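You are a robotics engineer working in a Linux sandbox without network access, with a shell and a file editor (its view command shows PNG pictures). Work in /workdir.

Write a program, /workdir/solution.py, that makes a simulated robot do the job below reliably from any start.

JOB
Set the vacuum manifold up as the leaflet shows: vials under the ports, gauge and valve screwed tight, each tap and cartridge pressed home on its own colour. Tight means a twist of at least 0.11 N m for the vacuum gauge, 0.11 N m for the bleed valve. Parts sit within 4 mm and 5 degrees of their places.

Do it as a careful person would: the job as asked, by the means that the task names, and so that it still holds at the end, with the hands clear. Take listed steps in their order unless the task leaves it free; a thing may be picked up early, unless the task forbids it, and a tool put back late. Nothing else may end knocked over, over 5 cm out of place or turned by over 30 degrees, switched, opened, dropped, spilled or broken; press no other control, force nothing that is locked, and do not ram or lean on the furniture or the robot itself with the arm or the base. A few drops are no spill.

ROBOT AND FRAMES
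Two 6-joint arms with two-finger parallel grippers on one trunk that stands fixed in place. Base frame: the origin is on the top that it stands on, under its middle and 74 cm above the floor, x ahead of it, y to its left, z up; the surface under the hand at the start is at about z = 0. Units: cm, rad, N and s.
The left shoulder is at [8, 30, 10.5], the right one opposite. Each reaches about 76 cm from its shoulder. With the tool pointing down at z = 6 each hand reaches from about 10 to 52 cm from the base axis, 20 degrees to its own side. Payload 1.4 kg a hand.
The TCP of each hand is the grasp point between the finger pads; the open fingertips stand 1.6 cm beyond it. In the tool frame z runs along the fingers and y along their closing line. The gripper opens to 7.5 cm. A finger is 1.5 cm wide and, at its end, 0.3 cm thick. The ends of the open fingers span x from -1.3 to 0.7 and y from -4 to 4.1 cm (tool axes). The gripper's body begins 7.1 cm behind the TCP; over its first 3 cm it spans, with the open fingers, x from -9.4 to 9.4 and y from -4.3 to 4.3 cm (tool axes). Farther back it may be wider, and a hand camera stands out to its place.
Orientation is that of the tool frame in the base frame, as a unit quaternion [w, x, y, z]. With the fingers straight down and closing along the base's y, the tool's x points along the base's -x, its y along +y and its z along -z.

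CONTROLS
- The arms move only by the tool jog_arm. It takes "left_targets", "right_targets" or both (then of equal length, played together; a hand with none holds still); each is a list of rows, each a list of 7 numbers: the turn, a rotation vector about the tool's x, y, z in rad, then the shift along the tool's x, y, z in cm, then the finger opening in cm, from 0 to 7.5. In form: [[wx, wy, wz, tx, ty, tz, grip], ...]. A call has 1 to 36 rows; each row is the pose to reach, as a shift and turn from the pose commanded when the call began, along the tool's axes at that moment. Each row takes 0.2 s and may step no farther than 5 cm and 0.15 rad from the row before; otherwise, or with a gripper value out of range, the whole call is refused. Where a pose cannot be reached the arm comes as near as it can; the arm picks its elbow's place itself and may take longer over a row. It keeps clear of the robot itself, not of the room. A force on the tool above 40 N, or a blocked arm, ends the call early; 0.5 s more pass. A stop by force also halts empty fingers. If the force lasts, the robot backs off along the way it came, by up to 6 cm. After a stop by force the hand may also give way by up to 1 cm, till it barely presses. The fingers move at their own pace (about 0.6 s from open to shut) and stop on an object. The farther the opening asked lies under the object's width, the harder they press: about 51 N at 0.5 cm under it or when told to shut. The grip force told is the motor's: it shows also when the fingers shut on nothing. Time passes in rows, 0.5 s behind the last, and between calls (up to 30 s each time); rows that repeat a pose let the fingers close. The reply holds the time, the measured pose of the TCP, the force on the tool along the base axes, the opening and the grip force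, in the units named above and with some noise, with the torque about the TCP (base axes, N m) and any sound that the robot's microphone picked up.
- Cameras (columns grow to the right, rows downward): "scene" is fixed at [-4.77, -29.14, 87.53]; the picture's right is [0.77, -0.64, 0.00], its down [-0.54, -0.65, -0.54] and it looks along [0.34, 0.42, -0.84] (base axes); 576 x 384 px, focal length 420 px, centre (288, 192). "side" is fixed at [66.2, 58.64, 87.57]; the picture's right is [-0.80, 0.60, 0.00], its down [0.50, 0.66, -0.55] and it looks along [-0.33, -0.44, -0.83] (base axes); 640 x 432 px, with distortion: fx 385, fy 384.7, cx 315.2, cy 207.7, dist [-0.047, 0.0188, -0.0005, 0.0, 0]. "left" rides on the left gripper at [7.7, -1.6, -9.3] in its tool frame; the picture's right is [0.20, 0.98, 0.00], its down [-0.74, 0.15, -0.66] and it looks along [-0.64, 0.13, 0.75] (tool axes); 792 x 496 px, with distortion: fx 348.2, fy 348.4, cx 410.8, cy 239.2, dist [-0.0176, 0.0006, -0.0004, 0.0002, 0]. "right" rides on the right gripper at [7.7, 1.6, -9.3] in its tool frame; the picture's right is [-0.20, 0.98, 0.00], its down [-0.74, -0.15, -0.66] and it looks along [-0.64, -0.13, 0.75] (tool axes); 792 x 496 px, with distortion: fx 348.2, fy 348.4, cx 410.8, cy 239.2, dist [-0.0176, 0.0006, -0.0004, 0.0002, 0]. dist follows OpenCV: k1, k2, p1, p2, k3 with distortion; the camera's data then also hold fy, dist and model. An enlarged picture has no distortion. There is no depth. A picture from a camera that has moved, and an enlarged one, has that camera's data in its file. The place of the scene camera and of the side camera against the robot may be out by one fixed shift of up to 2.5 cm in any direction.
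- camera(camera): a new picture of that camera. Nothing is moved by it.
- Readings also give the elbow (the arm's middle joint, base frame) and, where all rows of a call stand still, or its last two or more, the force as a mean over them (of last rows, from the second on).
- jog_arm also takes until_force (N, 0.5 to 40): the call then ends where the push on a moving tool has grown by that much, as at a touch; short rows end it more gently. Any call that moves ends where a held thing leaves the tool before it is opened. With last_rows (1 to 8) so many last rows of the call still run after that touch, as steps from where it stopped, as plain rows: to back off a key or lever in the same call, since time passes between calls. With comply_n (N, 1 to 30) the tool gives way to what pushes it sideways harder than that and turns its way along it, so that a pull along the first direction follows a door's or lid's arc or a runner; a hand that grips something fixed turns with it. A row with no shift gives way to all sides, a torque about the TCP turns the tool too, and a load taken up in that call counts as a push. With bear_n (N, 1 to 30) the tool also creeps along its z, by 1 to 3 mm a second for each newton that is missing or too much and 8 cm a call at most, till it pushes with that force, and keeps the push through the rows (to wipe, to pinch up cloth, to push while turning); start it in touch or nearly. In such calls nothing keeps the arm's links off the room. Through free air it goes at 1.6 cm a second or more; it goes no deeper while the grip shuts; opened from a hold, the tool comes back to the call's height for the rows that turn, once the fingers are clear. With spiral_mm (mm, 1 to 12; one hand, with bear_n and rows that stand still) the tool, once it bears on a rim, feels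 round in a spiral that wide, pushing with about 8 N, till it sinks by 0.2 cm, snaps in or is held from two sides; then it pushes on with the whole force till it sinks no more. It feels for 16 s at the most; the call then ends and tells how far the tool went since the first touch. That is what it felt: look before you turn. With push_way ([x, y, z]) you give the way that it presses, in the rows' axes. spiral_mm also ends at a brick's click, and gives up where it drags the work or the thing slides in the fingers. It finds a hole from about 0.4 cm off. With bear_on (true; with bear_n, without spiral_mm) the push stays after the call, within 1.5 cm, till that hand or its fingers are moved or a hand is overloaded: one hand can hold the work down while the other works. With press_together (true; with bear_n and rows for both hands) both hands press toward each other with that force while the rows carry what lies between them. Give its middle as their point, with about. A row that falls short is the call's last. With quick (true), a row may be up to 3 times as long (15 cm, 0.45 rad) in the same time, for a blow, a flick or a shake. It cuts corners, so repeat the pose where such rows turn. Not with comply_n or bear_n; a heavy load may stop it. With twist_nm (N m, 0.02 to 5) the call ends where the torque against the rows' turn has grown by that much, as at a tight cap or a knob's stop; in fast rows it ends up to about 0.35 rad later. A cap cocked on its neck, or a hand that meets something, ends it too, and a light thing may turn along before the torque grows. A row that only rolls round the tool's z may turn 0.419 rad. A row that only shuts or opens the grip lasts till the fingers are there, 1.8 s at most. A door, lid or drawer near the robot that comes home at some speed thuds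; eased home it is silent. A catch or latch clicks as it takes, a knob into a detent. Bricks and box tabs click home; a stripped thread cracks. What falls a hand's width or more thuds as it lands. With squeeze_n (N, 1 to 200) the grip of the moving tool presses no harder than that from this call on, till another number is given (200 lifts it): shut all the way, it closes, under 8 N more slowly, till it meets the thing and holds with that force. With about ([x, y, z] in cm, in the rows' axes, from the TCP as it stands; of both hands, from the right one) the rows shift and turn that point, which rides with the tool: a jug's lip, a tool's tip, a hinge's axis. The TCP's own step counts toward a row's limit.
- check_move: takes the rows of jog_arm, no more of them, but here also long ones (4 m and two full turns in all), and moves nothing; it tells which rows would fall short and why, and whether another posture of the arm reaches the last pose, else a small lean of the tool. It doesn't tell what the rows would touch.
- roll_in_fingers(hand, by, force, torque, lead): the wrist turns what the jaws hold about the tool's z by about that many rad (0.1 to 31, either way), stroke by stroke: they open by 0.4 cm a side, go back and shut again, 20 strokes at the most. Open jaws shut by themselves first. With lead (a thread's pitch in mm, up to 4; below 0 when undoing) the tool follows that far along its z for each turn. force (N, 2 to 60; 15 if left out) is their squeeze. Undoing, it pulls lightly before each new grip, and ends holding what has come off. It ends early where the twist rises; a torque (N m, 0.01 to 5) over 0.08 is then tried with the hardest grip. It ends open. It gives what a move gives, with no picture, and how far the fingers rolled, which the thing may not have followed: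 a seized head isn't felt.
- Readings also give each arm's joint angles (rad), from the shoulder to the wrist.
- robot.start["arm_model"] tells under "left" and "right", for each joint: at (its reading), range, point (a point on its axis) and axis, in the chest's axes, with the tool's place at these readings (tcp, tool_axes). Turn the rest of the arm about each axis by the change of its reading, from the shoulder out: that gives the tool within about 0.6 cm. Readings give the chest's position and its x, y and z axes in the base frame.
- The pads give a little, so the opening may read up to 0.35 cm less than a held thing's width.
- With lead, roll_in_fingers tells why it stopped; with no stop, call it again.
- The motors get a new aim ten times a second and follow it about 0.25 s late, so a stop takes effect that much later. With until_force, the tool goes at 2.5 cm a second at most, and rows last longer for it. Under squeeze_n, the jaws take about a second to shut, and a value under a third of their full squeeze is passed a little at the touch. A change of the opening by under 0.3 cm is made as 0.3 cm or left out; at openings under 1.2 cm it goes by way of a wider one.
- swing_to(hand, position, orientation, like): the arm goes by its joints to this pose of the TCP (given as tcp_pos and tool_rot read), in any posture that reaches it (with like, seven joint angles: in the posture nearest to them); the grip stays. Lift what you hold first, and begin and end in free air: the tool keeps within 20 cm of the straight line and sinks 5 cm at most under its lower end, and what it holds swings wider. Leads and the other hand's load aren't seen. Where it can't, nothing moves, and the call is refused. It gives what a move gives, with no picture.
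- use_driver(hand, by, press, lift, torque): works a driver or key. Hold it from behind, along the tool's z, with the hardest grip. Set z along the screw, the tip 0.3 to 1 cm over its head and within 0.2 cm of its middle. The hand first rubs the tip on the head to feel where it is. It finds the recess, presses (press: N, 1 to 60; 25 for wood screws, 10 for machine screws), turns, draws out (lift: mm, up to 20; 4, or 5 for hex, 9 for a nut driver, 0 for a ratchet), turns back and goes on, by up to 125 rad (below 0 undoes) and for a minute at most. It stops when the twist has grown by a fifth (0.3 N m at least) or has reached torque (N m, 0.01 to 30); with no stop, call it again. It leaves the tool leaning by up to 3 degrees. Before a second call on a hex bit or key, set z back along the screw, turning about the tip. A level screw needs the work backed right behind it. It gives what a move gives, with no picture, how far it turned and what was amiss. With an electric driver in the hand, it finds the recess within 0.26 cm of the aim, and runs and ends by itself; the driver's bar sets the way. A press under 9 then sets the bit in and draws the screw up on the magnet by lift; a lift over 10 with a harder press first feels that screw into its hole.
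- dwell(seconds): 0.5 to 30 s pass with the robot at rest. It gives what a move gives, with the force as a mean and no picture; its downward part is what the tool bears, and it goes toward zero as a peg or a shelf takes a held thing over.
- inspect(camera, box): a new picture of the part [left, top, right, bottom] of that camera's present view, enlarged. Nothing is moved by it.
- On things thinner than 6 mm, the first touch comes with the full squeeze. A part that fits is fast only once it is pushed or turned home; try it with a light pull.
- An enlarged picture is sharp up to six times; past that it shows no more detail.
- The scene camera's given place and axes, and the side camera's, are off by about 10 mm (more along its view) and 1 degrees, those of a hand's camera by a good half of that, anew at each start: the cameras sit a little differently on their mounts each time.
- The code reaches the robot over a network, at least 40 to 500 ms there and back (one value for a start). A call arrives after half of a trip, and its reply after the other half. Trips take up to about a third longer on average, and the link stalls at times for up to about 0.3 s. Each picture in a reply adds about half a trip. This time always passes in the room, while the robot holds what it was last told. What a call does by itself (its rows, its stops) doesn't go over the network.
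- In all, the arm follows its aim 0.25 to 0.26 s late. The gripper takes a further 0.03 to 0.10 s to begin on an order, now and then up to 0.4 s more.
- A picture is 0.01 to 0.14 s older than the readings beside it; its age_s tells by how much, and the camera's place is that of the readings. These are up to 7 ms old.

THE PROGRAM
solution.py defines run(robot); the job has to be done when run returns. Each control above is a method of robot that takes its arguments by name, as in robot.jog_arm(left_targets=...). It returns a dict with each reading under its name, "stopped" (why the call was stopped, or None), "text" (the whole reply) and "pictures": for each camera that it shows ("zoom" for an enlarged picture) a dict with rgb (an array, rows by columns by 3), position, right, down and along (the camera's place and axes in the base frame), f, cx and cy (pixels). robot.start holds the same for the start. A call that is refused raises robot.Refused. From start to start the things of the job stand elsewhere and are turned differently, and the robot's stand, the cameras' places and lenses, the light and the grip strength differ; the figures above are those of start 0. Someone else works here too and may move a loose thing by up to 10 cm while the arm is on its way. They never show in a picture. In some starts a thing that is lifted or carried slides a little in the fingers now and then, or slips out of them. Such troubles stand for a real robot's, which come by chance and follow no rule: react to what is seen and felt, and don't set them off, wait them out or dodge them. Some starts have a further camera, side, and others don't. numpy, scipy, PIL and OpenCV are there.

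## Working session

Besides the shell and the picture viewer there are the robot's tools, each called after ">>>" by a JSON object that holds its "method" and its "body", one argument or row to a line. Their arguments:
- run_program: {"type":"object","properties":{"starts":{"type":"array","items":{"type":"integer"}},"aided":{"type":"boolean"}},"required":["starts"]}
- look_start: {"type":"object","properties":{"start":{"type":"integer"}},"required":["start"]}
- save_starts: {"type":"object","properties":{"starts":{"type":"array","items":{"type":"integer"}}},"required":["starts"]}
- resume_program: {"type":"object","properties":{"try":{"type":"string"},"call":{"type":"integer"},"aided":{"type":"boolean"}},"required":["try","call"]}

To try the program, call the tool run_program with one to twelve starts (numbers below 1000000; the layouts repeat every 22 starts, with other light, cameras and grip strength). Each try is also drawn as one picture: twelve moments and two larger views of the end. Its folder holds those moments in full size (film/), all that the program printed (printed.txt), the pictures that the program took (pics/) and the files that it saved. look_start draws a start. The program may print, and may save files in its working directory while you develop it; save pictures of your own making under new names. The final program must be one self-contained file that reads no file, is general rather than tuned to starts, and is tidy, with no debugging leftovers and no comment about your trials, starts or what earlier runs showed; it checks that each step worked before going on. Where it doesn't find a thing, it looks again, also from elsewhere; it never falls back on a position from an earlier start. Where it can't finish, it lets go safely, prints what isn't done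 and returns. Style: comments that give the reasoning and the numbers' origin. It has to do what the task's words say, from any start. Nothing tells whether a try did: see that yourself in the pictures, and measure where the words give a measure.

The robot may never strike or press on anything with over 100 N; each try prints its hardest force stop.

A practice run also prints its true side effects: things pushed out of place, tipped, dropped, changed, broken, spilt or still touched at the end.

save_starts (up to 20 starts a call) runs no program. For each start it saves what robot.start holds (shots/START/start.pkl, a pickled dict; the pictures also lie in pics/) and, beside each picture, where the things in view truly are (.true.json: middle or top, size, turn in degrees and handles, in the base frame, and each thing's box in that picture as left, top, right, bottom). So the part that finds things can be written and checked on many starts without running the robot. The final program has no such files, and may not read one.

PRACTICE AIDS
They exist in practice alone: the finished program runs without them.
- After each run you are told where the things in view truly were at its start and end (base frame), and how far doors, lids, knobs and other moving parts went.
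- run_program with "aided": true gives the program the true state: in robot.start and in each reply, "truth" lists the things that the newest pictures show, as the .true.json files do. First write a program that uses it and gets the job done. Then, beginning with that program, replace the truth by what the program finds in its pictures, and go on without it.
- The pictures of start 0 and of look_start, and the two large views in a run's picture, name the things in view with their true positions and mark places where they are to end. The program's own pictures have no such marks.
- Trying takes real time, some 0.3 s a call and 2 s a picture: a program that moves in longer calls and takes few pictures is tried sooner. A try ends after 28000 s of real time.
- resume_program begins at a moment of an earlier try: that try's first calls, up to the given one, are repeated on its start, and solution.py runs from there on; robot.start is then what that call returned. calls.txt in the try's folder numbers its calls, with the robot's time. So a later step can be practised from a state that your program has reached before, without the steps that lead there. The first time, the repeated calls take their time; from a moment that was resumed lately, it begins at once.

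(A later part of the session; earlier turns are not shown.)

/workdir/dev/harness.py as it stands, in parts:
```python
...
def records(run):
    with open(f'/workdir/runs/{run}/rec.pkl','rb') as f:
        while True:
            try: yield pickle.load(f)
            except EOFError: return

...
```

```bash
cd /workdir/src; cat m_job.py; cat c_shapes.py
```

```text
from l_fit import *  #dev
from harness import save, STATE  #dev
import traceback  #dev


# ======================================================================================
# The job
# ======================================================================================

class Job(Fitter):
    def putting(self, arm, part):
        place = self.places[part]
        return Options(self.world, arm, part, place.pose, False, place.lift)

    def direct(self, part, M, puts):
        """The cost of the best way to take the part at M straight to its place, and the arm for it."""
        best = np.inf, None
        for arm in self.arms.values():
            if np.isfinite(puts[arm]).any():
                cost = (Options(self.world, arm, part, M, True, 4, np.isfinite(puts[arm])).cost + puts[arm]).min()
                best = (cost, arm) if cost < best[0] else best
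        return best

    def put_costs(self, part):
        holder, part.holder = part.holder, None
        costs = {arm: self.putting(arm, part).cost + GRIPS[part.kind].costs for arm in self.arms.values()}
        part.holder = holder
        return costs

    def plan(self, part):
        """The cost, the arm to take the part with, and what each grip will cost later on."""
        puts, plans = self.put_costs(part), []
        for arm in self.arms.values():
            later = np.minimum(puts[arm], 7 + GRIPS[part.kind].costs + np.isinf(puts[arm]).all())
            plans.append(((Options(self.world, arm, part, part.pose, True, 4).cost + later).min(), arm, later))
        return min(plans, key=lambda plan: plan[0])

    def rests_on_bench(self, arm, part, count):
        """Poses in which the part could rest on a free spot of the bench, the roomiest spots more often."""
        P = self.bench_points()
        solids = self.world.fixed + self.world.solids([part]) + [box(*map(span, TANK_HALF), (0, 10)).moved(self.tank.pose)]
        room = np.min([s.gap(P) - 3 * (s.centre[2] + s.extent[2] > 5) for s in solids], 0)
        far = norm(P[:, :2] - [8, 30 * SIDES[arm.side]], axis=1)
        size = 12.5 if part.kind not in KINDS else 5.5 if part.kind in ("cartridge", "vial") else 3.5
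        weight = (np.clip(room - size + 1, 0, 5) + 1e-6) * (far > 14) * (far < 55)
        P = RANDOM.choice(P, count, p=weight / weight.sum())
        M = shift(P * [1, 1, 0]) @ turn(EZ, RANDOM.uniform(-PI, PI, count))
        if part.kind not in KINDS:
            return M
        kind = KINDS[part.kind]
        slope, height = kind.rests[0]
        return M @ shift(0, 0, height) @ turn(EY, PI / 2 - slope) @ shift(0, 0, -kind.middle)

    def stage(self, arm):
        """Put the load down where one of the hands can take it in a better grip."""
        part, found = arm.load, []
        puts = self.put_costs(part)
        for M in self.rests_on_bench(arm, part, 400):
            down = Options(self.world, arm, part, M, False, 3)
            if np.isfinite(down.cost[0]):
                again = min(self.direct(part, M, puts)[0], 30)
                found.append((down.cost[0] + again + 0.02 * norm(M[:3, 3] - arm.tool[:3, 3]), down.tool[0], M))
                if sum(f[0] < 30 for f in found) >= 5 or len(found) > 60:
                    break
        if not found:
            raise NoWay(f"no spot to put the {part.name} down")
        cost, tool, M = min(found, key=lambda f: f[0])
        part.staged = getattr(part, "staged", 0) + 1  #dev
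        if part.staged > 3:  #dev
            self.put_down(arm, tool, M)  #dev
            raise Trouble("staged too often")  #dev
        log("stage", part.name, len(found), "cost", round(cost, 1), middle_of(part, M))  #dev
        self.put_down(arm, tool, M)

    def fit_in(self, arm, tool):
        part, place = arm.load, self.places[arm.load]
        part.failed.append((arm.side, tool))
        tool = self.set_in(arm, tool)
        if part.kind in ("tap", "cartridge"):
            self.press(arm)
        elif part.kind in BOSSES:
            self.start_thread(arm)
        else:
            arm.move(shift(0, 0, -0.4) @ tool, 0.45, False)
            log("   down", self.from_seat(arm), "force", arm.force)  #dev
        arm.push(0, PAD, 2)
        self.let_go(arm)
        sight = self.measure(arm, part)
        log("SET", part.name, sight.found)  #dev
        if part.kind in BOSSES:
            self.screw(part)
        self.built.append(part)
        part.failed.pop()

    def press(self, arm):
        foot = inv(arm.load.grip)[:3, 3]
        for force in (6, 9, 12, 15, 18, 22, 26):
            try:
                arm.push(force, foot, 3)
            except Stopped:
                break
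            finally:
                log("   push", force, self.from_seat(arm), arm.force, "lag", (arm.aim - arm.read).round(2), said(arm)[:60])  #dev

    def arc(self, arm, tool, axis, angles, opening):
        """Postures in which the tool has turned by these angles round an upright axis, and which of them are free."""
        tools = shift(axis) @ turn(EZ, angles) @ shift(-axis) @ tool
        Q, reach = arm.model.solve(tools, 2)
        free = (reach > 0.05) & (arm.model.solve(shift(0, 0, 1) @ tools, 1)[1] > 0.02)
        if free.any():
            free[free] = self.world.room(arm, Q[free], opening, 0.5, [*self.fittings, *self.arms.values()])[0] > 0.3
        return Q, free & (np.abs(np.diff(Q, axis=0, prepend=Q[:1])).max(1) < 0.4)

    def start_thread(self, arm):
        foot = inv(arm.load.grip)[:3, 3]
        Q, free = self.arc(arm, shift(0, 0, -0.8) @ arm.tool, apply(arm.tool, foot), -0.1 * np.arange(30), arm.opening)
        Q = Q[:np.argmin(np.r_[free, False])]
        if len(Q):
            arm.follow(Q, False)
        log("   turned", len(Q) * 0.1, self.from_seat(arm), arm.force, said(arm)[:60])  #dev
        self.measure(arm, arm.load)  #dev

    def best_stroke(self, part):
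        """The arm, grip and tool pose from which the part can be turned farthest clockwise, and how far."""
        grips, angles, strokes = GRIPS[part.kind], -0.13 * np.arange(75), []
        M = shift(part.pose[:3, 3])
        for arm in self.arms.values():
            for k in np.flatnonzero(grips.slants < 0.6):
                free = self.arc(arm, M @ grips.poses[k], M[:3, 3], angles, grips.widths[k] + 1.8)[1]
                for first in np.flatnonzero(free & ~np.r_[False, free[:-1]]):
                    count = np.argmin(np.r_[free[first:], False])
                    spare = max(count - 24, 0) // 2
                    strokes.append((0.13 * (count - 2 * spare - 1), arm, k, M @ turn(EZ, angles[first + spare]) @ grips.poses[k]))
        if not strokes:
            raise NoWay(f"the {part.name} cannot be reached from the top")
        return max(strokes, key=lambda s: s[0] - 2 * grips.slants[s[2]] - grips.costs[s[2]])

    def screw(self, part):
        angle, arm, k, tool = self.best_stroke(part)
        log("   stroke", arm.side, round(angle, 2), np.degrees(GRIPS[part.kind].slants[k]).round(), GRIPS[part.kind].costs[k])  #dev
        part.width = GRIPS[part.kind].widths[k]
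        opening, grip = part.width + 1.8, inv(shift(part.pose[:3, 3])) @ tool
        self.reach(arm, shift(0, 0, 2.5) @ tool, opening)
        self.watch(arm, part, [tool, shift(part.pose[:3, 3]) @ turn(EZ, -angle / 2) @ grip, shift(part.pose[:3, 3]) @ turn(EZ, -angle) @ grip])
        self.measure(arm, part)
        angles = np.linspace(0, -angle, int(angle / 0.12) + 2)
        for n, squeeze in enumerate([10] * 12 + [15, 20, 30, 45]):
            axis = np.r_[self.places[part].pose[:2, 3], part.pose[2, 3]]
            tool = shift(axis) @ grip
            if n:
                arm.follow(self.arc(arm, tool, axis, angles[::-1], opening)[0])
            else:
                arm.move(tool, 0.45)
            miss = arm.settle(tool, PAD, 0.12, 4)
            arm.set_grip(0, squeeze)
            Q = self.arc(arm, shift(0, 0, -0.6) @ tool, axis, angles, opening)[0]
            out = []
            try:
                for piece in np.array_split(Q, 3):
                    arm.follow(piece, False)
                    out.append((round(arm.reply[arm.side + "_torque"][2], 2), int(1000 * (arm.aim - arm.read)[5]), round(arm.force[2]), said(arm).split("joints allow")[0][:50]))
            except Stopped:
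                arm.anchor()
            log("   stroke", n, "squeeze", squeeze, "miss", miss, "open", arm.opening, arm.reply[arm.side + "_gripper_force"], out)  #dev
            arm.push(0, PAD, 2)
            arm.set_grip(opening)
            self.measure(arm, part)
            if part.kind == "gauge" and n > 10: break
        self.draw_off(arm, part)

    def lose(self, arm):
        part = arm.load
        if part is not None and not -0.5 < arm.opening - part.width < 0.3:
            part.pose = arm.tool @ inv(part.grip)
            part.holder = arm.load = part.pose = None
            arm.set_grip(min(part.width + 1.5, 7.5))

    def seek(self, part):
        P = self.bench_points()
        P = P[norm(P[:, :2] - part.last_seen[:2], axis=1) < 14] if hasattr(part, "last_seen") else P
        self.pictures = []
        self.look_at(P, 3)
        self.search([part], P, 3)
        if part.pose is None:
            raise Trouble(f"the {part.name} was not found")

    def advance(self, parts):
        for arm in self.arms.values():
            if arm.load is not None:
                options = self.putting(arm, arm.load)
                return self.fit_in(arm, options.tool[0]) if np.isfinite(options.cost[0]) else self.stage(arm)
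        plans = []
        for part in parts:
            if part.pose is None:
                self.seek(part)
            plans.append((*self.plan(part), part))
            if plans[-1][0] < 5:
                break
        cost, arm, later, part = min(plans, key=lambda plan: plan[0])
        log("PLAN", part.name, round(cost, 1))  #dev
        if np.isinf(cost):
            raise NoWay(f"no grip on the {part.name}")
        self.take(arm, part, later)

    def build(self):
        for step in ([self.rack], self.vials, [self.cover], self.fittings, self.taps, self.cartridges):
            troubles = 0
            while troubles < 3 and (parts := [p for p in step if p not in self.built and self.places[p].base in self.built]):
                try:
                    save(self, f"s{STATE['calls']}")  #dev
                    self.advance(parts)
                except Trouble as trouble:
                    log("TROUBLE", trouble)  #dev
                    troubles += 1
                    for arm in self.arms.values():
                        if arm.adrift:
                            arm.anchor()
                        self.lose(arm)
from b_vision import *  #dev


# ======================================================================================
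# The things of the kit. Sizes are measured in calibrated hand pictures, to about 0.03 cm.
# Each frame has z = 0 at the thing's foot and z up as it is to stand in the end.
# ======================================================================================

def span(half, middle=0.0):
    return middle - half, middle + half


def turned_edges(eye, profile, looks, step):
    """The outline of a turned part. profile: (radius, z) from foot to top; looks: one for each stretch."""
    rows, profile = [], np.array(profile, float)
    normals = unit(np.diff(profile, axis=0)[:, ::-1] * [1, -1])
    for k, look in enumerate(looks):
        (r0, z0), (r1, z1) = profile[k:k + 2]
        if z1 - z0 > 0.25:
            rows.append(flanks(eye, z0, z1, r0, r1, max(3, round((z1 - z0) / step)), look))
        if k and normals[k - 1, 0] * normals[k, 1] - normals[k - 1, 1] * normals[k, 0] > 0.2:
            # A rim is an outline where one of its two faces is turned to the eye and the other is not.
            rim = circle(0, 0, z0, r0, max(12, round(2 * PI * r0 / step)), look)
            faces = [rim[:, 6:9] * n[0] + EZ * n[1] for n in normals[k - 1:k + 1]]
            a, b = ((f * unit(eye - rim[:, :3])).sum(1) for f in faces)
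            rim[:, 6:9] = unit(faces[0] + faces[1])
            rows.append(rim[a * b < 0])
    return np.vstack(rows)


def turned(profile, looks, marks=(), extra=(), step=0.2, faint=1.0):
    """A round part. marks: (z, radius, look above it) of lines painted round it."""
    solids = [cone(z0, z1, r0, r1) for (r0, z0), (r1, z1) in zip(profile, profile[1:]) if z1 > z0]
    rings = [circle(0, 0, z, r, 24, look) for z, r, look in marks]
    for ring in rings:
        ring[:, 6:9] = -EZ
    return Shape(solids, [*rings, *extra], lambda eye: turned_edges(eye, profile, looks, step), faint)


def box_outline(eye, x, y, z, n, look=ANY):
    """Those edges of a box where a face that is turned to the eye meets one that is not."""
    rows, ends = [], np.array([x, y, z], float)
    for k in range(3):
        i, j = (k + 1) % 3, (k + 2) % 3
        for s, t in ((0, 0), (0, 1), (1, 0), (1, 1)):
            if ((eye[i] > ends[i, s]) == s) != ((eye[j] > ends[j, t]) == t):
                a, out = np.zeros((2, 3)), np.zeros(3)
                a[:, k], a[:, i], a[:, j], out[[i, j]] = ends[k] + [0.08, -0.08], ends[i, s], ends[j, t], [s - .5, t - .5]
                rows.append(line(*a, n, out, look))
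    return np.vstack([NO_EDGES, *rows])


def tap_shape(colour):
    """The lever points along x."""
    body = turned([(0, 0), (0.17, 0), (0.19, 0.78), (0.55, 0.78), (0.6, 0.86), (0.6, 2.42), (0.54, 2.42), (0.54, 3.58),
                   (0, 3.58)], [colour] * 8, step=0.15)
    lever = (0.55, 1.28), span(0.18), (1.07, 2.2)
    return Shape(body.solids + [box(*lever)], [], lambda eye: np.vstack([body.curved(eye), box_outline(eye, *lever, 6)]))


def cartridge_shape(colour):
    profile = [(0, 0), (0.18, 0), (0.21, 0.75), (0.455, 0.75), (0.8, 1.07), (0.8, 3.79), (0.8, 7.22), (1.045, 7.22),
               (1.045, 7.4), (0, 7.4)]
    return turned(profile, [ANY] * 5 + [colour] * 4, [(3.79, 0.8, colour)])


def vial_shape():
    """Glass, with a white band under its mouth."""
    dim = DARK + 0.2 * GLASS
    return turned([(0, 0), (0.6, 0), (0.8, 0.27), (0.8, 5.4), (0.8, 6.63), (0.8, 7.5), (0, 7.5)],
                  [dim, dim, dim, ANY, dim, dim], [(5.4, 0.8, -dim), (6.63, 0.8, dim)], step=0.15, faint=0.6)


def valve_shape():
    return turned([(0, 0), (0.42, 0), (0.42, 0.6), (0.78, 0.6), (0.78, 1.5), (1.32, 1.5), (1.32, 3.17), (0, 3.17)],
                  [BRASS] * 7, extra=[circle(0, 0, 3.17, 0.27, 12, DARK)])


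def gauge_shape():
    profile = [(0, 0), (0.425, 0), (0.425, 0.6), (0.8, 0.6), (0.8, 1.5), (1.6, 1.5), (2.085, 1.67), (2.085, 3.15),
               (1.96, 3.3), (0, 3.3)]
    return turned(profile, [BRASS] * 4 + [DARK] * 5, extra=[circle(0, 0, 3.3, 1.87, 40, LIGHT)], step=0.25)


def handle(x, y, z):
    """The flat grip of the rack or the cover: its solid and its edges."""
    posts = [line([a, b, z[0] + 0.3], [a, b, z[1] - 0.3], 4, unit([a, b - np.mean(y), 0])) for a in x for b in y]
    return box(x, y, z), np.vstack([rectangle(x, y, z[1], 8, 2), *posts])


PORTS = [np.array([3.8 * k, -2.42]) for k in range(-2, 3)]     # in the cover, and the holes under them in the rack
BOSSES = {"gauge": np.array([-7.2, 3.18]), "valve": np.array([7.2, 3.18])}
COVER_UNDER, COVER_TOP, PORT_TOP, BOSS_TOP = 2.0, 3.2, 4.05, 4.1
RACK_FLOOR, VIAL_SEAT, RACK_TOP = 0.25, 0.43, 4.6


def cover_shape():
    x, y = span(11.22), span(5.72)
    grip, edges = handle(span(2.48), span(0.55, 1.8), (COVER_TOP, 6.15))
    solids = [box(x, y, (COVER_UNDER, COVER_TOP)), grip]
    edges = [edges, rectangle(x, y, COVER_TOP, 26, 13), rectangle(x, y, COVER_UNDER, 16, 8)]
    for port, colour in zip(PORTS, COLOURS.values()):
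        solids.append(cone(COVER_TOP, PORT_TOP, 0.7, x=port[0], y=port[1]))
        edges += [circle(*port, COVER_TOP, 1.36, 28, colour), circle(*port, PORT_TOP, 0.17, 8, DARK),
                  circle(*port, PORT_TOP, 0.71, 12, LIGHT)]
    for boss in BOSSES.values():
        solids.append(cone(COVER_TOP, BOSS_TOP, 1, x=boss[0], y=boss[1]))
        edges += [circle(*boss, BOSS_TOP, 0.99, 20), circle(*boss, COVER_TOP, 0.99, 20, BRASS),
                  circle(*boss, BOSS_TOP, 0.575, 12, DARK)]
    return Shape(solids, edges)


def rack_shape():
    x, y = span(10.36), span(4.87)
    grip, edges = handle(span(2.02), span(0.55, 1.28), (RACK_TOP, 8.77))
    edges = [edges, rectangle(x, y, RACK_TOP, 26, 13), rectangle(x, y, 1.25, 12, 6, LIGHT),
             rectangle(x, y, RACK_FLOOR, 12, 6, LIGHT)] + [circle(*hole, RACK_TOP, 0.82, 20, DARK) for hole in PORTS]
    return Shape([box(x, y, (z - 0.2, z)) for z in (RACK_TOP, 1.25, RACK_FLOOR)] + [grip], edges)


TANK_HALF, TANK_TOP, TANK_WALL, TANK_FLOOR = (11.22, 5.72), 10.0, 0.7, 0.7


def tank_shape(glass=True):
    """The hose barb points along x and the label is on the side toward -y. These two alone tell its ends apart."""
    a, b = TANK_HALF
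    to_barb = frame(EX, EZ, [a, 2.5, 2.9])
    barb = [(0, 0), (0.78, 0), (0.78, 0.5), (0.4, 0.5), (0.4, 2.6), (0, 2.6)]

    def outline(eye):
        # Of the glass only the outline is sure: within it all is a little darker and greener.
        rows, look = [], DARK + 0.3 * GLASS
        for k, (half, other) in enumerate(((a, b), (b, a))):
            for s in (-1, 1):
                out, along = s * np.eye(3)[k], np.eye(3)[1 - k] * (other - 1)
                for z, up in ((TANK_TOP - 0.1, 1), (0.05, -1)):
                    if (eye @ out > half) != ((eye[2] - z) * up > 0):
                        middle = out * (half - 0.05) + z * EZ
                        rows.append(line(middle - along, middle + along, 60 if k else 30, out + up * EZ, look))
        for s, t in ((1, 1), (1, -1), (-1, 1), (-1, -1)):
            sides = flanks(eye, 0.7, TANK_TOP - 0.7, 0.6, 0.6, 24, look, s * (a - 0.6), t * (b - 0.6))
            rows.append(sides[(sides[:, 6] * s > 0) & (sides[:, 7] * t > 0)])
        hose = turned_edges(apply(inv(to_barb), eye), barb, [ANY] * 5, 0.25)
        return np.vstack(rows * glass + [moved_edges(to_barb, hose)])

    label = moved_edges(frame(-EY, EX, [0, -b, 1.97]), rectangle(span(5.52), span(0.72), 0, 24, 5, corner=0.1))
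    walls = [box(span(TANK_WALL / 2, s * (a - TANK_WALL / 2)), span(b), (0, TANK_TOP)) for s in (-1, 1)]
    walls += [box(span(a), span(TANK_WALL / 2, s * (b - TANK_WALL / 2)), (0, TANK_TOP)) for s in (-1, 1)]
    return Shape(walls + [cone(0, 2.6, 0.78).moved(to_barb)], [label], outline, faint=0.35, clear=True)


def leaflet_shape():
    """A card of 42 x 30 cm on a stand. It faces along -x and leans back by 30 degrees."""
    card = turn(EY, 0.52) @ frame(-EX, -EY)
    solids = [box(span(21.2), (0, 30.4), (-0.5, 0)).moved(card), box((6, 20), span(21.2), (0, 9))]
    return Shape(solids, [moved_edges(card, rectangle(span(21.18), (0.2, 30.4), 0, 40, 30, LIGHT))], clear=True)


# The grey holder blocks are screwed to the bench: x, y, half length, height, holes' pitch, radius and number.
HOLDERS = [(0, 0, 11.01, 3.0, 4.2, 0.805, 5), (9, 0, 11.01, 3.0, 4.2, 0.765, 5),
           (-9, 0, 11.01, 1.5, 4.2, 0.165, 5), (6.5, 27.02, 7.01, 1.5, 8.0, 0.5, 2)]
HOLDER_HOLES = np.array([[x, y + pitch * (k - (n - 1) / 2), height, r]
                         for x, y, _, height, pitch, r, n in HOLDERS for k in range(n)])


def holders_shape():
    solids, edges = [], [circle(*hole, 20 if hole[3] > 0.4 else 8, DARK) for hole in HOLDER_HOLES]
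    for x, y, half, height, *_ in HOLDERS:
        solids.append(box(span(2.01, x), span(half, y), (0, height)))
        edges += [rectangle(span(2.01, x), span(half, y), height, 4, 14),
                  rectangle(span(2.01, x), span(half, y), 0, 3, 8, DARK)]
    return Shape(solids, edges)


def walls_shape():
    """The bench stands in a corner of the room. In the holders' frame, as they are screwed to the bench."""
    return Shape([box((-70, 60), (-45, -35.3), (0, 120)), box((34, 50), (-45, 120), (0, 120))])


def unseen_shape():
    """Till all is found, the hands keep off all that may be there: the tank is 10 cm high, the leaflet 26."""
    return Shape([box((12, 90), (-90, 90), (0, 12)), box((53, 90), (-90, 90), (0, 28))])


# The hand, in the tool's frame. Its tips touch the bench 1.27 cm beyond the TCP that is read.
TIP = 1.27


def fingers_shape(opening):
    """The fingers' outline as the hand's own camera sees it when they are open."""
    edges = []
    for s in (-1, 1):
        pad = np.array([[-0.54, 0, 1.07], [-1.31, -0.02, 0.12], [-2.46, 0.04, -1.13], [-3.66, 0.12, -2.53],
                        [-4.86, 0.23, -3.63]])
        back = np.array([[0.74, 0.24, 0.97], [0.74, 0.47, -0.33], [0.74, 0.69, -1.53], [0.74, 1.665, -3.83],
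                         [0.74, 2.42, -5.63]])
        end = np.array([[0.44, 0, TIP], [-0.16, 0, TIP], [0.64, 0.08, TIP], [0.64, 0.2, TIP]])
        pad, back, end = ((P + [0, opening / 2, 0]) * [1, s, 1] for P in (pad, back, end))
        edges += [line(a, b, 7, -s * EY, DARK) for a, b in zip(pad, pad[1:])]
        edges += [line(a, b, 7, s * EY, DARK) for a, b in zip(back, back[1:])]
        edges += [line(*end[:2], 5, -s * EY, DARK), line(*end[2:], 6, EZ, DARK)]
    return Shape([], edges)
```

```bash
cd /workdir/src; cat j_survey.py; cat ../dev/harness.py ../dev/sol_job.py ../dev/r2.py ../dev/fake.py
```

```text
from i_find import *  #dev
from harness import log  #dev


# ======================================================================================
# The first look round: calibrate both arms and picture the whole bench
# ======================================================================================

def point_doubt(points, covariance):
    """The largest standard deviation (cm) of points of a thing whose pose has this covariance."""
    J = np.concatenate([-skew(points), np.broadcast_to(np.eye(3), (len(points), 3, 3))], 2)
    return np.sqrt(np.einsum("nij,jk,nik->n", J, covariance, J).max() / 3)


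class Scout:
    def __init__(self, robot):
        self.world, self.survey = World(), Survey()
        self.world.arms = self.arms = {side: Arm(robot, model) for side, model in self.survey.arms.items()}
        self.eyes = Eyes(robot, self.world, self.survey)
        self.pictures, self.sighted, self.calibrating = [], set(), True
        add = self.world.add
        self.holders, self.leaflet = add(Thing("holders", holders_shape())), add(Thing("leaflet", leaflet_shape()))
        self.rack, self.cover = add(Thing("rack", rack_shape())), add(Thing("cover", cover_shape()))
        self.walls, self.unseen = add(Thing("walls", walls_shape())), add(Thing("unseen", unseen_shape()))
        self.unseen.pose, self.tank = np.eye(4), add(Thing("tank", tank_shape()))
        self.vials = [add(Thing(f"vial {k + 1}", vial_shape(), "vial")) for k in range(5)]
        self.fittings = [add(Thing("gauge", gauge_shape())), add(Thing("valve", valve_shape()))]
        self.taps, self.cartridges = ([add(Thing(f"{name} {kind}", shape(colour), kind, name)) for name, colour in COLOURS.items()]
                                      for kind, shape in (("tap", tap_shape), ("cartridge", cartridge_shape)))
        self.parts = self.vials + self.fittings + self.taps + self.cartridges

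    def other(self, arm):
        return self.arms["left" if arm.side == "right" else "right"]

    def nearest(self, point):
        return self.arms["left" if point[1] > 0 else "right"]

    def park(self, arm):
        """Fold an arm up over its own side of the bench. The right one has the wall beside it."""
        outward = 0.9 if arm.side == "left" else -0.6 if self.walls.pose[1, 3] < -27 else 0
        q = np.array([outward, -0.55, 1.45, 1.2, 0, 0])
        if np.abs(arm.q - q).max() > 0.1:
            travel(self.world, arm, arm.model.tool(q))

    def reach(self, arm, M, opening=None):
        """Travel to a tool pose. The other arm makes way if it has to."""
        other, Q = self.other(arm), between(arm.side, arm.q, arm.model.solve(M)[0], 5)
        if other.load is None and self.world.room(arm, Q[-1:], arm.grip, 4, self.world.things.values())[0].min() < 4:
            self.park(other)
        try:
            travel(self.world, arm, M, opening)
        except NoWay:
            if other.load is not None:
                raise
            self.park(other)
            travel(self.world, arm, M, opening)

    def go(self, arm, q, opening=7.5):
        """Take an arm to a posture for a picture. False if there is no way."""
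        try:
            travel(self.world, arm, arm.model.tool(q), opening)
        except NoWay:
            return False
        return True

    def snap(self, arm):
        picture = self.eyes.take(arm)
        self.pictures.append(picture)
        if self.calibrating:
            if len(self.survey.finger_sightings[arm.side]) < 5:
                self.sight_fingers(picture)
            for thing in (self.holders, self.cover, self.rack):
                self.sight(thing, picture)
            self.solve()
        return picture

    def sight_fingers(self, picture):
        """The fingers in a picture tie the camera to the place where things are gripped."""
        shape, tool = fingers_shape(picture.opening), self.survey.arms[picture.side].tool(picture.q)
        first = not self.survey.finger_sightings[picture.side]
        guesses = slide(shape, tool, picture, 1.5, keep=3) if first else [tool]
        result = max((fit(shape, M, [picture], spread(1, 0.7), narrowing(0.6 if first else 0.2, 0.06))
                      for M in guesses), key=lambda r: r.score)
        if result.score > 0.5:
            self.survey.add_fingers(picture, result)

    def sight(self, thing, picture):
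        if (thing, picture) in self.sighted:
            return
        screens, result = self.world.screens(picture, [thing]), None
        if thing.mark is not None:
            outline = Outline(picture, thing.shape, thing.pose, screens)
            if len(outline.points) < 0.3 * outline.all or norm(thing.pose[:3, 3] - picture.pose[:3, 3]) > 55:
                return
            doubt = self.survey.doubt(picture.side, picture.q, thing.pose, thing.mark)
            reach = 0.25 + 2.5 * point_doubt(outline.points, doubt)
            if reach < 1.3:
                result = fit(thing.shape, thing.pose, [picture], 4 * doubt + spread(0.3, 0.1),
                             narrowing(reach, 0.12), lambda p: screens)
                # Once it lies on the right edges, the picture alone is to speak.
                result = fit(thing.shape, result.pose, [picture], spread(3, 1), (0.15, 0.1), lambda p: screens)
        if result is None or result.score < 0.5:
            result = find_pattern(thing, picture, screens) if thing.kind in PATTERNS else None
        if result is None or (thing.mark is not None and norm(result.pose[:3, 3] - thing.pose[:3, 3]) > 9):
            return
        if thing.mark is None:
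            if result.score < 0.6 or result.seen < 150:
                return
            thing.mark = Mark(result.pose)
        self.sighted.add((thing, picture))
        self.survey.add(picture, thing.mark, result)

    def solve(self):
        self.survey.solve(3)
        for thing in self.world.things.values():
            if thing.mark is not None:
                thing.pose = thing.mark.pose
        for picture in self.pictures:
            before = picture.pose
            self.survey.update(picture)
            picture.robot = [s.moved(picture.pose @ inv(before)) for s in picture.robot]
        if self.holders.pose is not None:
            self.walls.pose = self.holders.pose

    def find_holders(self):
        """The right hand starts beside them. Till they are found, it keeps to the room that it started in."""
        arm = self.arms["right"]
        beside = arm.tool[1, 3]
        self.walls.pose = flat(40, beside + 27)
        for each in self.arms.values():
            each.anchor(each.read - [0, 0.4, 0, 0.15, 0, 0])
        self.park(self.arms["left"])
        patch = np.array(list(itertools.product(np.linspace(-11, 11, 5), np.linspace(-13, 26, 7), [2])))
        for off in (24, 24, 10, 38, 24, 0):
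            P = patch + [40, beside + off, 0]
            Q = self.eyes.viewpoints(arm, P.mean(0), (28, 40), (50, 90))
            worth = self.eyes.shown(arm.side, arm.model.camera(Q), P, arm.grip).mean(1) + RANDOM.uniform(0, 0.2, len(Q))
            if any(self.go(arm, q) for q in Q[np.argsort(-worth)[:4]]):
                self.snap(arm)
            if self.holders.mark is not None:
                return
        raise Trouble("the holder blocks were not found")

    def calibration_view(self, arm):
        """Go where a sighting of a known thing tells most about the arm's flaws."""
        marked = [t for t in (self.holders, self.cover, self.rack) if t.mark is not None]
        Q = self.eyes.viewpoints(arm, [t.pose[:3, 3] + [0, 0, 3] for t in marked], (20, 42), (30, 90), 300)
        cameras, worth = arm.model.camera(Q), np.zeros(len(Q))
        for thing in marked:
            P = apply(thing.pose, thing.shape.edges[::12, :3])
            share = self.eyes.shown(arm.side, cameras, P, arm.grip).mean(1)
            far = norm(cameras[:, :3, 3] - thing.pose[:3, 3], axis=1)
            # A whole thing seen from 25 cm gives its pose to about 0.15 degrees and 0.04 cm.
            sharp = np.linalg.inv(spread(0.15, 0.04)) * (share ** 2 * (share > 0.55) * (25 / far) ** 3)[:, None, None]
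            gain = np.linalg.slogdet(np.eye(6) + sharp @ self.survey.doubt(arm.side, Q, thing.pose, thing.mark))[1]
            worth = np.maximum(worth, gain) + 0.2 * np.minimum(worth, gain)
        for k in np.argsort(0.3 * np.abs(Q - arm.q).max(1) - worth)[:4]:
            if self.go(arm, Q[k]):
                return self.snap(arm)

    def bench_points(self):
        x, y = np.meshgrid(np.arange(9, 68, 2.5), np.arange(-34, 76, 2.5) + self.holders.pose[1, 3])
        P = np.c_[x.ravel(), y.ravel(), np.full(x.size, 0.8)]
        local = apply(inv(self.holders.pose), P)
        solids = self.world.fixed + self.holders.solids
        return P[(np.min([s.gap(P) for s in solids], 0) > 0.5) & ~((local[:, 0] > 20) & (np.abs(local[:, 1] - 25) < 23))]

    def covering_view(self, arm, P, distance=(24, 45), elevation=(45, 90), but=()):
        """Take the picture that adds most to what the pictures so far show of the points P."""
        solids = [s for t in self.world.things.values() if t.kind not in ("unseen", "vial", "walls") and t not in but
                  for s in t.solids]

        def sights(side, cameras):
            rays = cameras[:, None, :3, 3] - P
            sharp = np.minimum(1.35 * distance[0] / norm(rays, axis=2), 1) ** 2 * np.minimum(unit(rays)[..., 2] / 0.6, 1)
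            return self.eyes.shown(side, cameras, P, 7.5, solids) * sharp, unit(rays)

        had = [sights(p.side, p.pose[None]) for p in self.pictures]
        lack = np.exp(-1.2 * sum((w[0] for w, _ in had), np.zeros(len(P))))
        Q = self.eyes.viewpoints(arm, RANDOM.choice(P, 60, p=lack / lack.sum()), distance, elevation, 70)
        if not len(Q):
            return
        worth, rays = sights(arm.side, arm.model.camera(Q))
        for w, known in had:        # a second look from the same side tells little
            worth = worth * (1 - 0.7 * w * ((rays * known).sum(2) > 0.93))
        worth = worth @ lack
        for k in np.argsort(-worth / (1 + 0.05 * np.abs(Q - arm.q).max(1)))[:4]:
            if self.go(arm, Q[k]):
                self.snap(arm)
                return

    def look_at(self, P, count, **options):
        arm = self.nearest(P.mean(0))
        if norm(self.other(arm).tool[:2, 3] - P.mean(0)[:2]) < 35:
            self.park(self.other(arm))
        for _ in range(count):
            self.covering_view(arm, P, **options)

    def views(self, but=()):
        return [View(p, self.world.screens(p, but)) for p in self.pictures]

    def find_big(self, thing, low, high, foot=0.0):
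        thing.pose = None
        views = self.views()
        if thing is self.leaflet:       # it stands behind the holders
            guesses = [self.holders.pose @ flat(x, y, yaw) for x in (15.5, 19) for y in (22, 25, 28) for yaw in (-0.05, 0.05)]
        else:
            guesses = tank_guesses(views, low, high) if thing is self.tank else plate_guesses(thing, views, low, high, foot)
        result = fit_big(thing, guesses, views, self.world)
        log("big", thing.name, round(result.score, 2), result.seen, result.pose is not None and (result.pose[:2, 3], round(np.degrees(yaw_of(result.pose)))))  #dev
        if result.score > 0.3:
            thing.pose, thing.score = result.pose, result.score

    def search(self, things, P, rounds=6):
        """Find these things near the points P in the pictures so far, and take more pictures till they are sure."""
        low, high = np.r_[P.min(0)[:2] - 5, 0.6], np.r_[P.max(0)[:2] + 5, P[:, 2].max() + 6.3]
        big, parts = ([t for t in things if (t.kind in KINDS) == small] for small in (False, True))
        for thing in things:
            thing.pose = None
        for thing in big:
            for k in range(rounds):
                self.find_big(thing, low - 8, high + 8)
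                if thing.pose is not None and (k or thing.score > 0.6):
                    break
                if thing.pose is None:
                    for side in SIDES:
                        self.look_over(P, side, 2)
                else:       # once it is roughly known, picture all its corners at once
                    corners = apply(thing.pose, np.vstack([apply(s.M, lattice(-s.half, s.half, 2 * s.half.min()).reshape(-1, 3))
                                                           for s in thing.shape.solids[:4 - 3 * (thing is self.leaflet)]]))
                    self.look_at(corners[::len(corners) // 60 + 1], 2, distance=(30, 45), elevation=(30, 70), but=[thing])
            if self.calibrating and thing in (self.rack, self.cover) and thing.pose is not None:
                thing.mark = Mark(thing.pose)
                for picture in self.pictures:
                    self.sight(thing, picture)
                self.solve()
        if self.tank.pose is not None and self.leaflet.pose is not None:
            self.unseen.pose = None
        for k in range(rounds):
            unsure = [t for t in parts if t.pose is None or (t.score < SURE and k < 2)]
            if not unsure:
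                break
            for thing in unsure:
                thing.pose = None
            hints = find_parts(self.world, self.views(), unsure, low, high)
            log("parts", [(t.name, None if t.pose is None else round(float(t.score), 2)) for t in unsure if t.score < SURE or t.pose is None], len(hints))  #dev
            missing = any(t.pose is None for t in parts)
            if k == rounds - 1 or (k and not missing):
                break
            hints.sort(key=lambda point: point[1])
            while hints:        # one picture serves all places near each other
                near = [point for point in hints if norm(point - hints[0]) < 16]
                hints = [point for point in hints if norm(point - hints[0]) >= 16]
                self.look_at(np.vstack([point + [[0, 0, 0.8], [0.7, 0, 0.3], [-0.7, 0, 0.3]] for point in near]), 2,
                             distance=(19, 28), but=[t for t in parts if t.score < SURE])
            for side in SIDES if missing and k else ():
                self.look_over(P, side, 2)

    def look_over(self, P, side, count):
        own = P[P[:, 1] * SIDES[side] > -3]
        if len(own):
            self.look_at(own, count)

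    def look_round(self):
        self.find_holders()
        P = self.bench_points()
        for side in ("right", "left"):
            arm = self.arms[side]
            for _ in range(4):
                self.calibration_view(arm)
            self.look_over(P, side, 2 + (P[:, 1] * SIDES[side] > -3).sum() // 150)
            for _ in range(5):
                self.calibration_view(arm)
            if side == "right":
                self.park(arm)
        for picture in self.pictures:
            for thing in (self.holders, self.cover):
                self.sight(thing, picture)
        self.solve()
        self.search([self.leaflet, self.tank, self.rack] + [self.cover] * (self.cover.pose is None) + self.parts, P)
        self.calibrating = False
import sys,os,time,pickle,glob,traceback
sys.path[:0]=['/workdir/src','/workdir/dev']
import numpy as np,cv2
np.set_printoptions(precision=2,suppress=True,linewidth=190)
import b_vision
_log=[None]; STATE=dict(clock=0,calls=0,pics=0)
def log(*a):
    if _log[0] is None: _log[0]=open('log.txt','a',buffering=1) if 'runs' in os.getcwd() else sys.stdout
    print(f"[{STATE['calls']} t{STATE['clock']:.0f} c{time.process_time():.0f} p{STATE['pics']}]",*a,file=_log[0])
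class Tap:
    def __init__(s,r): s.r=r; s.start=r.start; s.Refused=r.Refused; s.rec=[]
    def __getattr__(s,n):
        def call(**k):
            STATE['calls']+=1; o=getattr(s.r,n)(**k); STATE['clock']=o.get('clock',STATE['clock'])
            for p in o.get('pictures',{}).values(): STATE['pics']+=1; p['id']=(os.getcwd(),STATE['pics'])
            if 'runs' in os.getcwd():
                with open('rec.pkl','ab') as f: pickle.dump((STATE['calls'],n,k,{a:b for a,b in o.items() if a not in('pictures','truth')},STATE.get('tag'),{x:a.aim for x,a in STATE.get('arms',{}).items()}),f)
            if o.get('stopped'): log('STOPPED',n,o['stopped'])
            if 'truth' in o: STATE['truth']=o['truth']
            return o
        return call
_init=b_vision.Picture.__init__
def init(s,data,*a): _init(s,data,*a); s.id=data.get('id')
b_vision.Picture.__init__=init
def getstate(s):
    d=dict(s.__dict__)
    if d.get('id'): d.pop('rgb',None)
    for k in('evidence','depth'): d.pop(k,None)
    return d
def getattr_(s,n):
    if n=='rgb':
        f=sorted((x for x in glob.glob(f'{s.id[0]}/pics/*.png') if not x.split('/')[-1].startswith('000')),key=lambda x:int(x.split('/')[-1].split('_')[0])); s.rgb=cv2.imread(f[s.id[1]-1])[...,::-1].copy(); return s.rgb
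    raise AttributeError(n)
b_vision.Picture.__getstate__=getstate; b_vision.Picture.__getattr__=getattr_
class P(pickle.Pickler):
    def persistent_id(s,o):
        if isinstance(o,Tap): return 'robot'
        if isinstance(o,b_vision.Shape): return 'shape'
def save(job,name):
    with open(name+'.pkl','wb') as f: P(f).dump(job)
def restore(path,robot=None,shape=None):
    class U(pickle.Unpickler):
        def persistent_load(s,i): return robot if i=='robot' else None
    job=U(open(path,'rb')).load()
    import c_shapes as C
    for t in job.world.things.values():
        f=getattr(C,t.kind+'_shape',None)
        if f: t.shape=f(C.COLOURS[t.colour]) if t.colour else f(); t.pose=t.pose; t.__dict__.pop('balls',None)
    return job

def trace(tag,picture,*items):
    if 'runs' in os.getcwd():
        with open('trace.pkl','ab') as f: pickle.dump((STATE['calls'],tag,picture.__getstate__()|dict(robot=None),[(t.name,M) for t,M in items]),f)
def truth(name):
    for t in STATE.get('truth',()):
        if all(w in t.get('name','') for w in name.split() if not w.isdigit()): yield {k:v for k,v in t.items() if k not in('box','size','handles')}
def tw(v): return np.r_[np.degrees(v[:3]).round(1),v[3:].round(2)]
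def said(arm):
    import re
    return re.sub(r'\b(left|right)_[a-z_ ]+: *(\[[^\]]*\]|[-\d.]+)|chest \w+: *\[.*\]|clock: [\d.]+|\s+',' ',arm.reply.get('text','')).replace('  ','').strip()

def records(run):
    with open(f'/workdir/runs/{run}/rec.pkl','rb') as f:
        while True:
            try: yield pickle.load(f)
            except EOFError: return

def revive(path,robot):
    import m_job as J
    S=restore(path,robot); old=S.arms
    S.world.arms=S.arms={side:J.Arm(robot,a.model) for side,a in old.items()}
    for side,a in S.arms.items():
        o=old[side]; a.grip,a.load,a.way,a.q=o.grip,o.load,o.way,a.read-J.PLAY*o.way
        if hasattr(o,'lag'): a.lag,a.lag_doubt,a.aim,a.adrift=o.lag,o.lag_doubt,o.aim,o.adrift
        else: a.aim,a.adrift=o.aim,o.adrift
        if a.load is not None: a.load.holder=a
    STATE['pics']=len(robot.start.get('pictures',{})); S.make_places(); STATE['calls']=int(path.split('/s')[-1][:-4])
    return S
import sys; sys.path[:0]=['/workdir/dev']
from harness import *
from m_job import *
def run(robot):
    S=Job(Tap(robot))
    try:
        S.look_round()
        log('missing',[t.name for t in S.world.things.values() if t.pose is None])
        save(S,'survey')
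        S.build()
    except Exception: log(traceback.format_exc())
# offline smoke test of the job: stored survey + a fake robot; pictures tell nothing
from fake import *
from sv import *
from m_job import *
import m_job
m_job.save=lambda *a:0
class F2(Fake):
    def inspect(s,camera,box):
        r=s.camera(camera); return dict(pictures=dict(zoom=r['pictures'][camera]))
    def jog_arm(s,**k):
        r=Fake.jog_arm(s,**k); side='left' if 'left_targets' in k else 'right'
        if r[side+'_opening']==0: r[side+'_opening']=s.now[side+'_opening']=s.job.now.width
        return r
    def roll_in_fingers(s,**k): return dict(s.now)
def make(n,old=None):
    old=old or restore(f'/tmp/found{n}.pkl'); F=F2(n); S=Job(Tap(F)); F.job=S; S.survey=S.eyes.survey=old.survey; S.calibrating=False
    for s,a in S.arms.items(): a.model=old.survey.arms[s]; a.anchor(old.arms[s].q)
    for k,t in old.world.things.items(): S.world.things[k].pose=t.pose
    S.unseen.pose=None; S.walls.pose=S.holders.pose
    S.sought=lambda thing,M,*a:Fit(M,np.eye(6)*1e4,100,.9)
    take=S.take
    def t2(arm,thing,c): S.now=thing; take(arm,thing,c)
    S.take=t2; sc=S.screw
    def s2(p): S.now=p; sc(p)
    S.screw=s2
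    for a in S.arms.values(): a.push=lambda *a:0
    def seek(p): raise Trouble('not found')
    S.seek=seek
    return S
if __name__=='__main__':
    for n in map(int,sys.argv[1:]): make(n).build()
from harness import *
from j_survey import *
import f_arm
class Fake:
    """kinematics only; pictures are the start's"""
    class Refused(Exception): pass
    def __init__(s,n):
        s.start=pickle.load(open(f'/workdir/shots/{n}/start.pkl','rb')); s.now={k:v for k,v in s.start.items() if k!='pictures'}; s.now['stopped']=None; s.M={}; s.rows=0
    def put(s,side,M):
        s.M[side]=M; q,room=inverse(side,M); assert room>-.12,(q,room); old=joints_of(side,s.now[side+'_joint angles']); q=np.clip(np.clip(old,q-LAG[:,0],q+LAG[:,0]),Q_LOW,Q_HIGH); s.now[side+'_joint angles']=reading_of(side,q); return dict(s.now)
    def swing_to(s,hand,position,orientation,like): return s.put(hand,pose(Rotation.from_quat(np.roll(orientation,-1)).as_matrix(),position))
    def jog_arm(s,**k):
        side='left' if 'left_targets' in k else 'right'; R=np.array(k[side+'_targets']); s.rows+=len(R); s.now['clock']+=.2*len(R)+.5; s.now[side+'_opening']=R[-1,6]; M=s.M[side]; return [s.put(side,M@from_twist(r[:6])) for r in R[-4:]][-1]
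    def camera(s,camera):
        C=forward(camera,joints_of(camera,s.now[camera+'_joint angles']))@MOUNTS[camera]; return dict(pictures={camera:dict(s.start['pictures'][camera],position=C[:3,3],right=C[:3,0],down=C[:3,1],along=C[:3,2])})
```

View /workdir/start0/pics/000_scene.png

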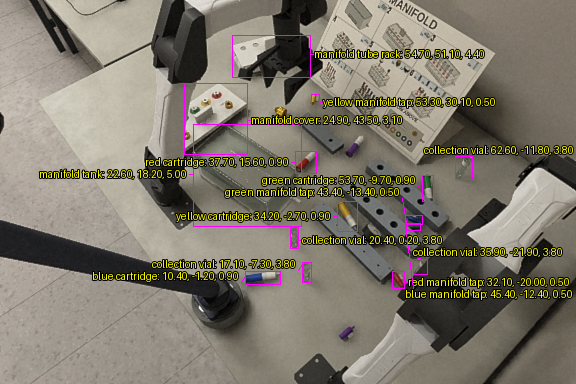

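```bash
cd /workdir/dev; ls ../runs | tr '\n' ' '; cat > x1.py <<'E'
from harness import *
import re,collections
C=collections.Counter(); ex={}
for run in [d for d in sorted(os.listdir('../runs')) if d[:3] in('010','011','012') and os.path.exists(f'../runs/{d}/rec.pkl')]:
    for n,name,k,o,tag,aims in records(run):
        t=re.sub(r'\b(left|right)_[a-z_ ]+: *(\[[^\]]*\]|[-\d.]+)|chest \w+: *\[.*\]|clock: [\d.]+|\s+',' ',o.get('text','')); t=re.sub(r'\s+',' ',t).strip()
        key=name+':'+re.sub(r'[-\d.]+','#',t)[:260]; C[key]+=1; ex.setdefault(key,(run,n,[a for a in o if not a.startswith(('left','right','chest'))]))
for k,v in C.most_common(40): print(v,k,ex[k][:2])
print(set(a for e in ex.values() for a in e[2]))
E
python x1.py
```

```text
003_start2 004_start0 004_start1 004_start2 004_start3 005_start1 005_start23 005_start45 006_start0 006_start10 006_start13 006_start19 006_start2 006_start7 007_start0 007_start10 007_start19 007_start2 007_start7 008_start0 008_start11 008_start2 009_start0 009_start1 009_start10 009_start2 009_start3 009_start4 009_start5 009_start6 009_start7 009_start8 009_start9 010_start10 010_start12 010_start4 010_start9 011_start10 011_start4 011_start9 012_start4 1258 jog_arm:left joints allow a turn about the tool's z of: [#, #] ('011_start10', 2)
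152 inspect:# times; it has an f, cx and cy of its own ('012_start4', 505)
116 jog_arm:right joints allow a turn about the tool's z of: [#, #] ('012_start4', 503)
52 jog_arm:right hand out of reach, approached as far as the arm can: row # (row #: the arm would meet the other arm; short by # cm and # rad) right joints allow a turn about the tool's z of: [#, #] the right forearm leant on something, up to # N ('012_start4', 1085)
9 jog_arm:right joints allow a turn about the tool's z of: [#, #] the right forearm leant on something, up to # N ('012_start4', 1086)
3 swing_to: ('011_start10', 1)
2 jog_arm:right hand out of reach, approached as far as the arm can: row # (row #: the arm is stretched; short by # cm and # rad) right joints allow a turn about the tool's z of: [#, #] the right forearm leant on something, up to # N ('012_start4', 1102)
1 jog_arm:left hand out of reach, approached as far as the arm can: row # (row #: joint # at its end (# is at the shoulder); short by # cm and # rad) left joints allow a turn about the tool's z of: [#, #] ('012_start4', 699)
{'stopped', 'the right forearm leant on something, up to 12 N', '2.34 times; it has an f, cx and cy of its own', 'clock', 'text'}
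```

```bash
cd /workdir/runs; grep -n "push\|peck\|SET\|PLAN\|TROUBLE\|watcher\|take " 012_start4/log.txt | cut -c1-200 | head -90
```

```text
1:[502 t0 c2 p0] PLAN gauge 1.8
2:[505 t784 c2 p1] take gauge left slant 30 open 6.0 score 1.0 98 moved [-0.04  0.1  -0.08] at [19.61 27.77  2.41]
6:[514 t806 c2 p2]    watcher right  worth 1.25 far 30 across 0.95 up 0.27
9:[519 t811 c2 p4]    peck 0 start [ 0.03 -0.03 -0.04] left [-0.14  0.09  0.52] force [4.7 0.3 7.2]
17:[529 t819 c3 p10] SET gauge True
19:[533 t840 c3 p10]    watcher right  worth 0.3 far 38 across 0.66 up 0.36
58:[657 t1078 c6 p36] PLAN valve 1.7
59:[661 t1092 c6 p37] take valve left slant 77 open 4.4 score 0.76 76 moved [-0.01 -0.09  0.01] at [42.08 32.46  1.14]
64:[678 t1121 c6 p38]    watcher right  worth 1.25 far 30 across 0.96 up 0.26
67:[686 t1128 c7 p40]    peck 0 start [-0.04 -0.11 -0.1 ] left [0.03 0.33 0.46] force [-1.   2.6  7.7]
75:[696 t1134 c7 p46] SET valve True
77:[700 t1149 c8 p46]    watcher right  worth 0.14 far 43 across 0.24 up 0.59
128:[926 t1542 c11 p80] PLAN red tap 2.6
129:[931 t1560 c11 p81] take red tap right slant 65 open 2.9 score 0.88 107 moved [-0.14  0.02  0.04] at [ 55.82 -19.55   0.61]
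133:[945 t1585 c12 p82]    watcher left stays worth 0.0 far 33 across 0.67 up 0.73
136:[952 t1592 c12 p84]    peck 0 start [-0.01 -0.06 -0.11] left [-0.17 -0.04  0.79] force [-1.5 -1.3  5.9]
139:[960 t1599 c12 p86]    peck 1 start [-0.05  0.13 -0.09] left [-0.    0.08  0.93] force [ 0.5 -1.1  2.7]
142:[965 t1604 c12 p88]    peck 2 start [-0.01 -0.04 -0.15] left [0.02 0.04 0.97] force [-0.3  0.4  3.4]
145:[970 t1608 c12 p90]    peck 3 start [ 0.02  0.02 -0.08] left [-0.   -0.26  1.08] force [-0.1  1.4  3.3]
148:[978 t1616 c12 p92]    peck 4 start [ 0.04 -0.04 -0.  ] left [-0.05  0.15  0.96] force [1.8 0.7 3.6]
151:[986 t1623 c12 p94]    peck 5 start [-0.03 -0.05 -0.02] left [-0.05  0.03  1.11] force [-0.4  0.9  4.5]
154:[992 t1629 c12 p96]    peck 6 start [0.03 0.02 0.06] left [-0.1  -0.11  1.08] force [ 1.2 -0.6  3.7]
157:[997 t1634 c13 p98]    peck 7 start [ 0.03 -0.05 -0.07] left [0.05 0.21 1.07] force [0.2 0.3 2.7]
160:[1002 t1638 c13 p100]    peck 8 start [-0.07 -0.02  0.09] left [-0.12 -0.16  1.08] force [-0.6  2.   3.6]
163:[1008 t1644 c13 p102]    peck 9 start [ 0.02  0.04 -0.04] left [-0.    0.11  1.28] force [ 0.  -0.2  3.6]
166:[1011 t1645 c13 p104] TROUBLE the red tap does not go in
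167:[1013 t1650 c13 p104]    watcher left stays worth 0.0 far 32 across 0.6 up 0.73
170:[1019 t1656 c13 p106]    peck 0 start [-0.02 -0.04 -0.07] left [-0.04  0.06  0.78] force [-1.4 -1.9  4.7]
173:[1027 t1664 c13 p108]    peck 1 start [ 0.04  0.05 -0.38] left [-0.   -0.13  1.13] force [-1.   1.3  5.1]
176:[1031 t1667 c14 p110]    peck 2 start [ 0.04  0.03 -0.08] left [0.02 0.02 1.08] force [-0.7  0.   5.5]
179:[1038 t1673 c14 p112]    peck 3 start [ 0.01 -0.04  0.18] left [-0.34 -0.18  1.09] force [0.4 0.9 5.6]
182:[1044 t1679 c14 p114]    peck 4 start [-0.  -0.  -0.4] left [0.09 0.19 0.68] force [0.8 0.6 4.2]
185:[1050 t1684 c14 p116]    peck 5 start [-0.02 -0.   -0.09] left [-0.06  0.02  1.04] force [-1.3 -0.5  4.9]
188:[1058 t1692 c14 p118]    peck 6 start [-0.01  0.01  0.15] left [-0.03 -0.32  1.13] force [ 0.2 -1.8  3.6]
191:[1066 t1700 c14 p120]    peck 7 start [-0.07  0.09  0.43] left [0.16 0.12 1.1 ] force [0.6 0.9 4.4]
194:[1074 t1707 c14 p122]    peck 8 start [-0.09  0.08  0.24] left [-0.2  -0.04  0.96] force [-2.1 -0.8  4.8]
197:[1080 t1713 c14 p124]    peck 9 start [ 0.01  0.   -0.3 ] left [ 0.13 -0.01  0.55] force [0.5 0.6 3.2]
200:[1083 t1714 c15 p126] TROUBLE the red tap does not go in
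201:[1085 t1719 c15 p126]    watcher left stays worth 0.0 far 32 across 0.45 up 0.73
208:[1099 t1729 c15 p132]    peck 0 start [-0.16  0.66 -1.76] left [ 0.79 -1.01  0.1 ] force [ 5.  13.5  4.7]
211:[1107 t1740 c15 p134]    peck 1 start [-1.86  2.35 -2.  ] left [ 3.51 -1.64  0.12] force [ 4.8 11.5  6. ]
214:[1115 t1749 c16 p136]    peck 2 start [-5.39  0.25 -4.26] left [ 4.65 -0.24 -2.13] force [ 1.2 -4.4 -8.6]
217:[1123 t1754 c16 p138]    peck 3 start [-5.26  0.44 -4.48] left [ 4.69 -0.6  -2.31] force [ 1.9 -3.3 -6.9]
220:[1131 t1759 c16 p140]    peck 4 start [-4.8   0.71 -4.55] left [ 4.78 -0.37 -2.53] force [ 1.4 -6.4 -8.5]
223:[1139 t1764 c16 p142]    peck 5 start [-5.28  0.62 -4.45] left [ 4.86 -0.48 -2.22] force [ 1.6 -1.5 -5.8]
226:[1147 t1770 c16 p144]    peck 6 start [-5.03  0.2  -4.5 ] left [ 4.95 -0.33 -2.26] force [ 1.5 -7.2 -9.3]
229:[1155 t1774 c16 p146]    peck 7 start [-4.85  0.62 -4.47] left [ 4.88 -0.35 -2.22] force [ 1.6 -7.1 -6.8]
232:[1163 t1780 c16 p148]    peck 8 start [-5.04  0.48 -4.34] left [ 4.83 -0.46 -2.08] force [ 2.1 -6.5 -7.7]
235:[1171 t1792 c17 p150]    peck 9 start [-4.53  0.49 -4.29] left [ 5.47  0.04 -5.19] force [2.5 8.8 1.6]
238:[1174 t1797 c17 p152] TROUBLE the red tap does not go in
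```

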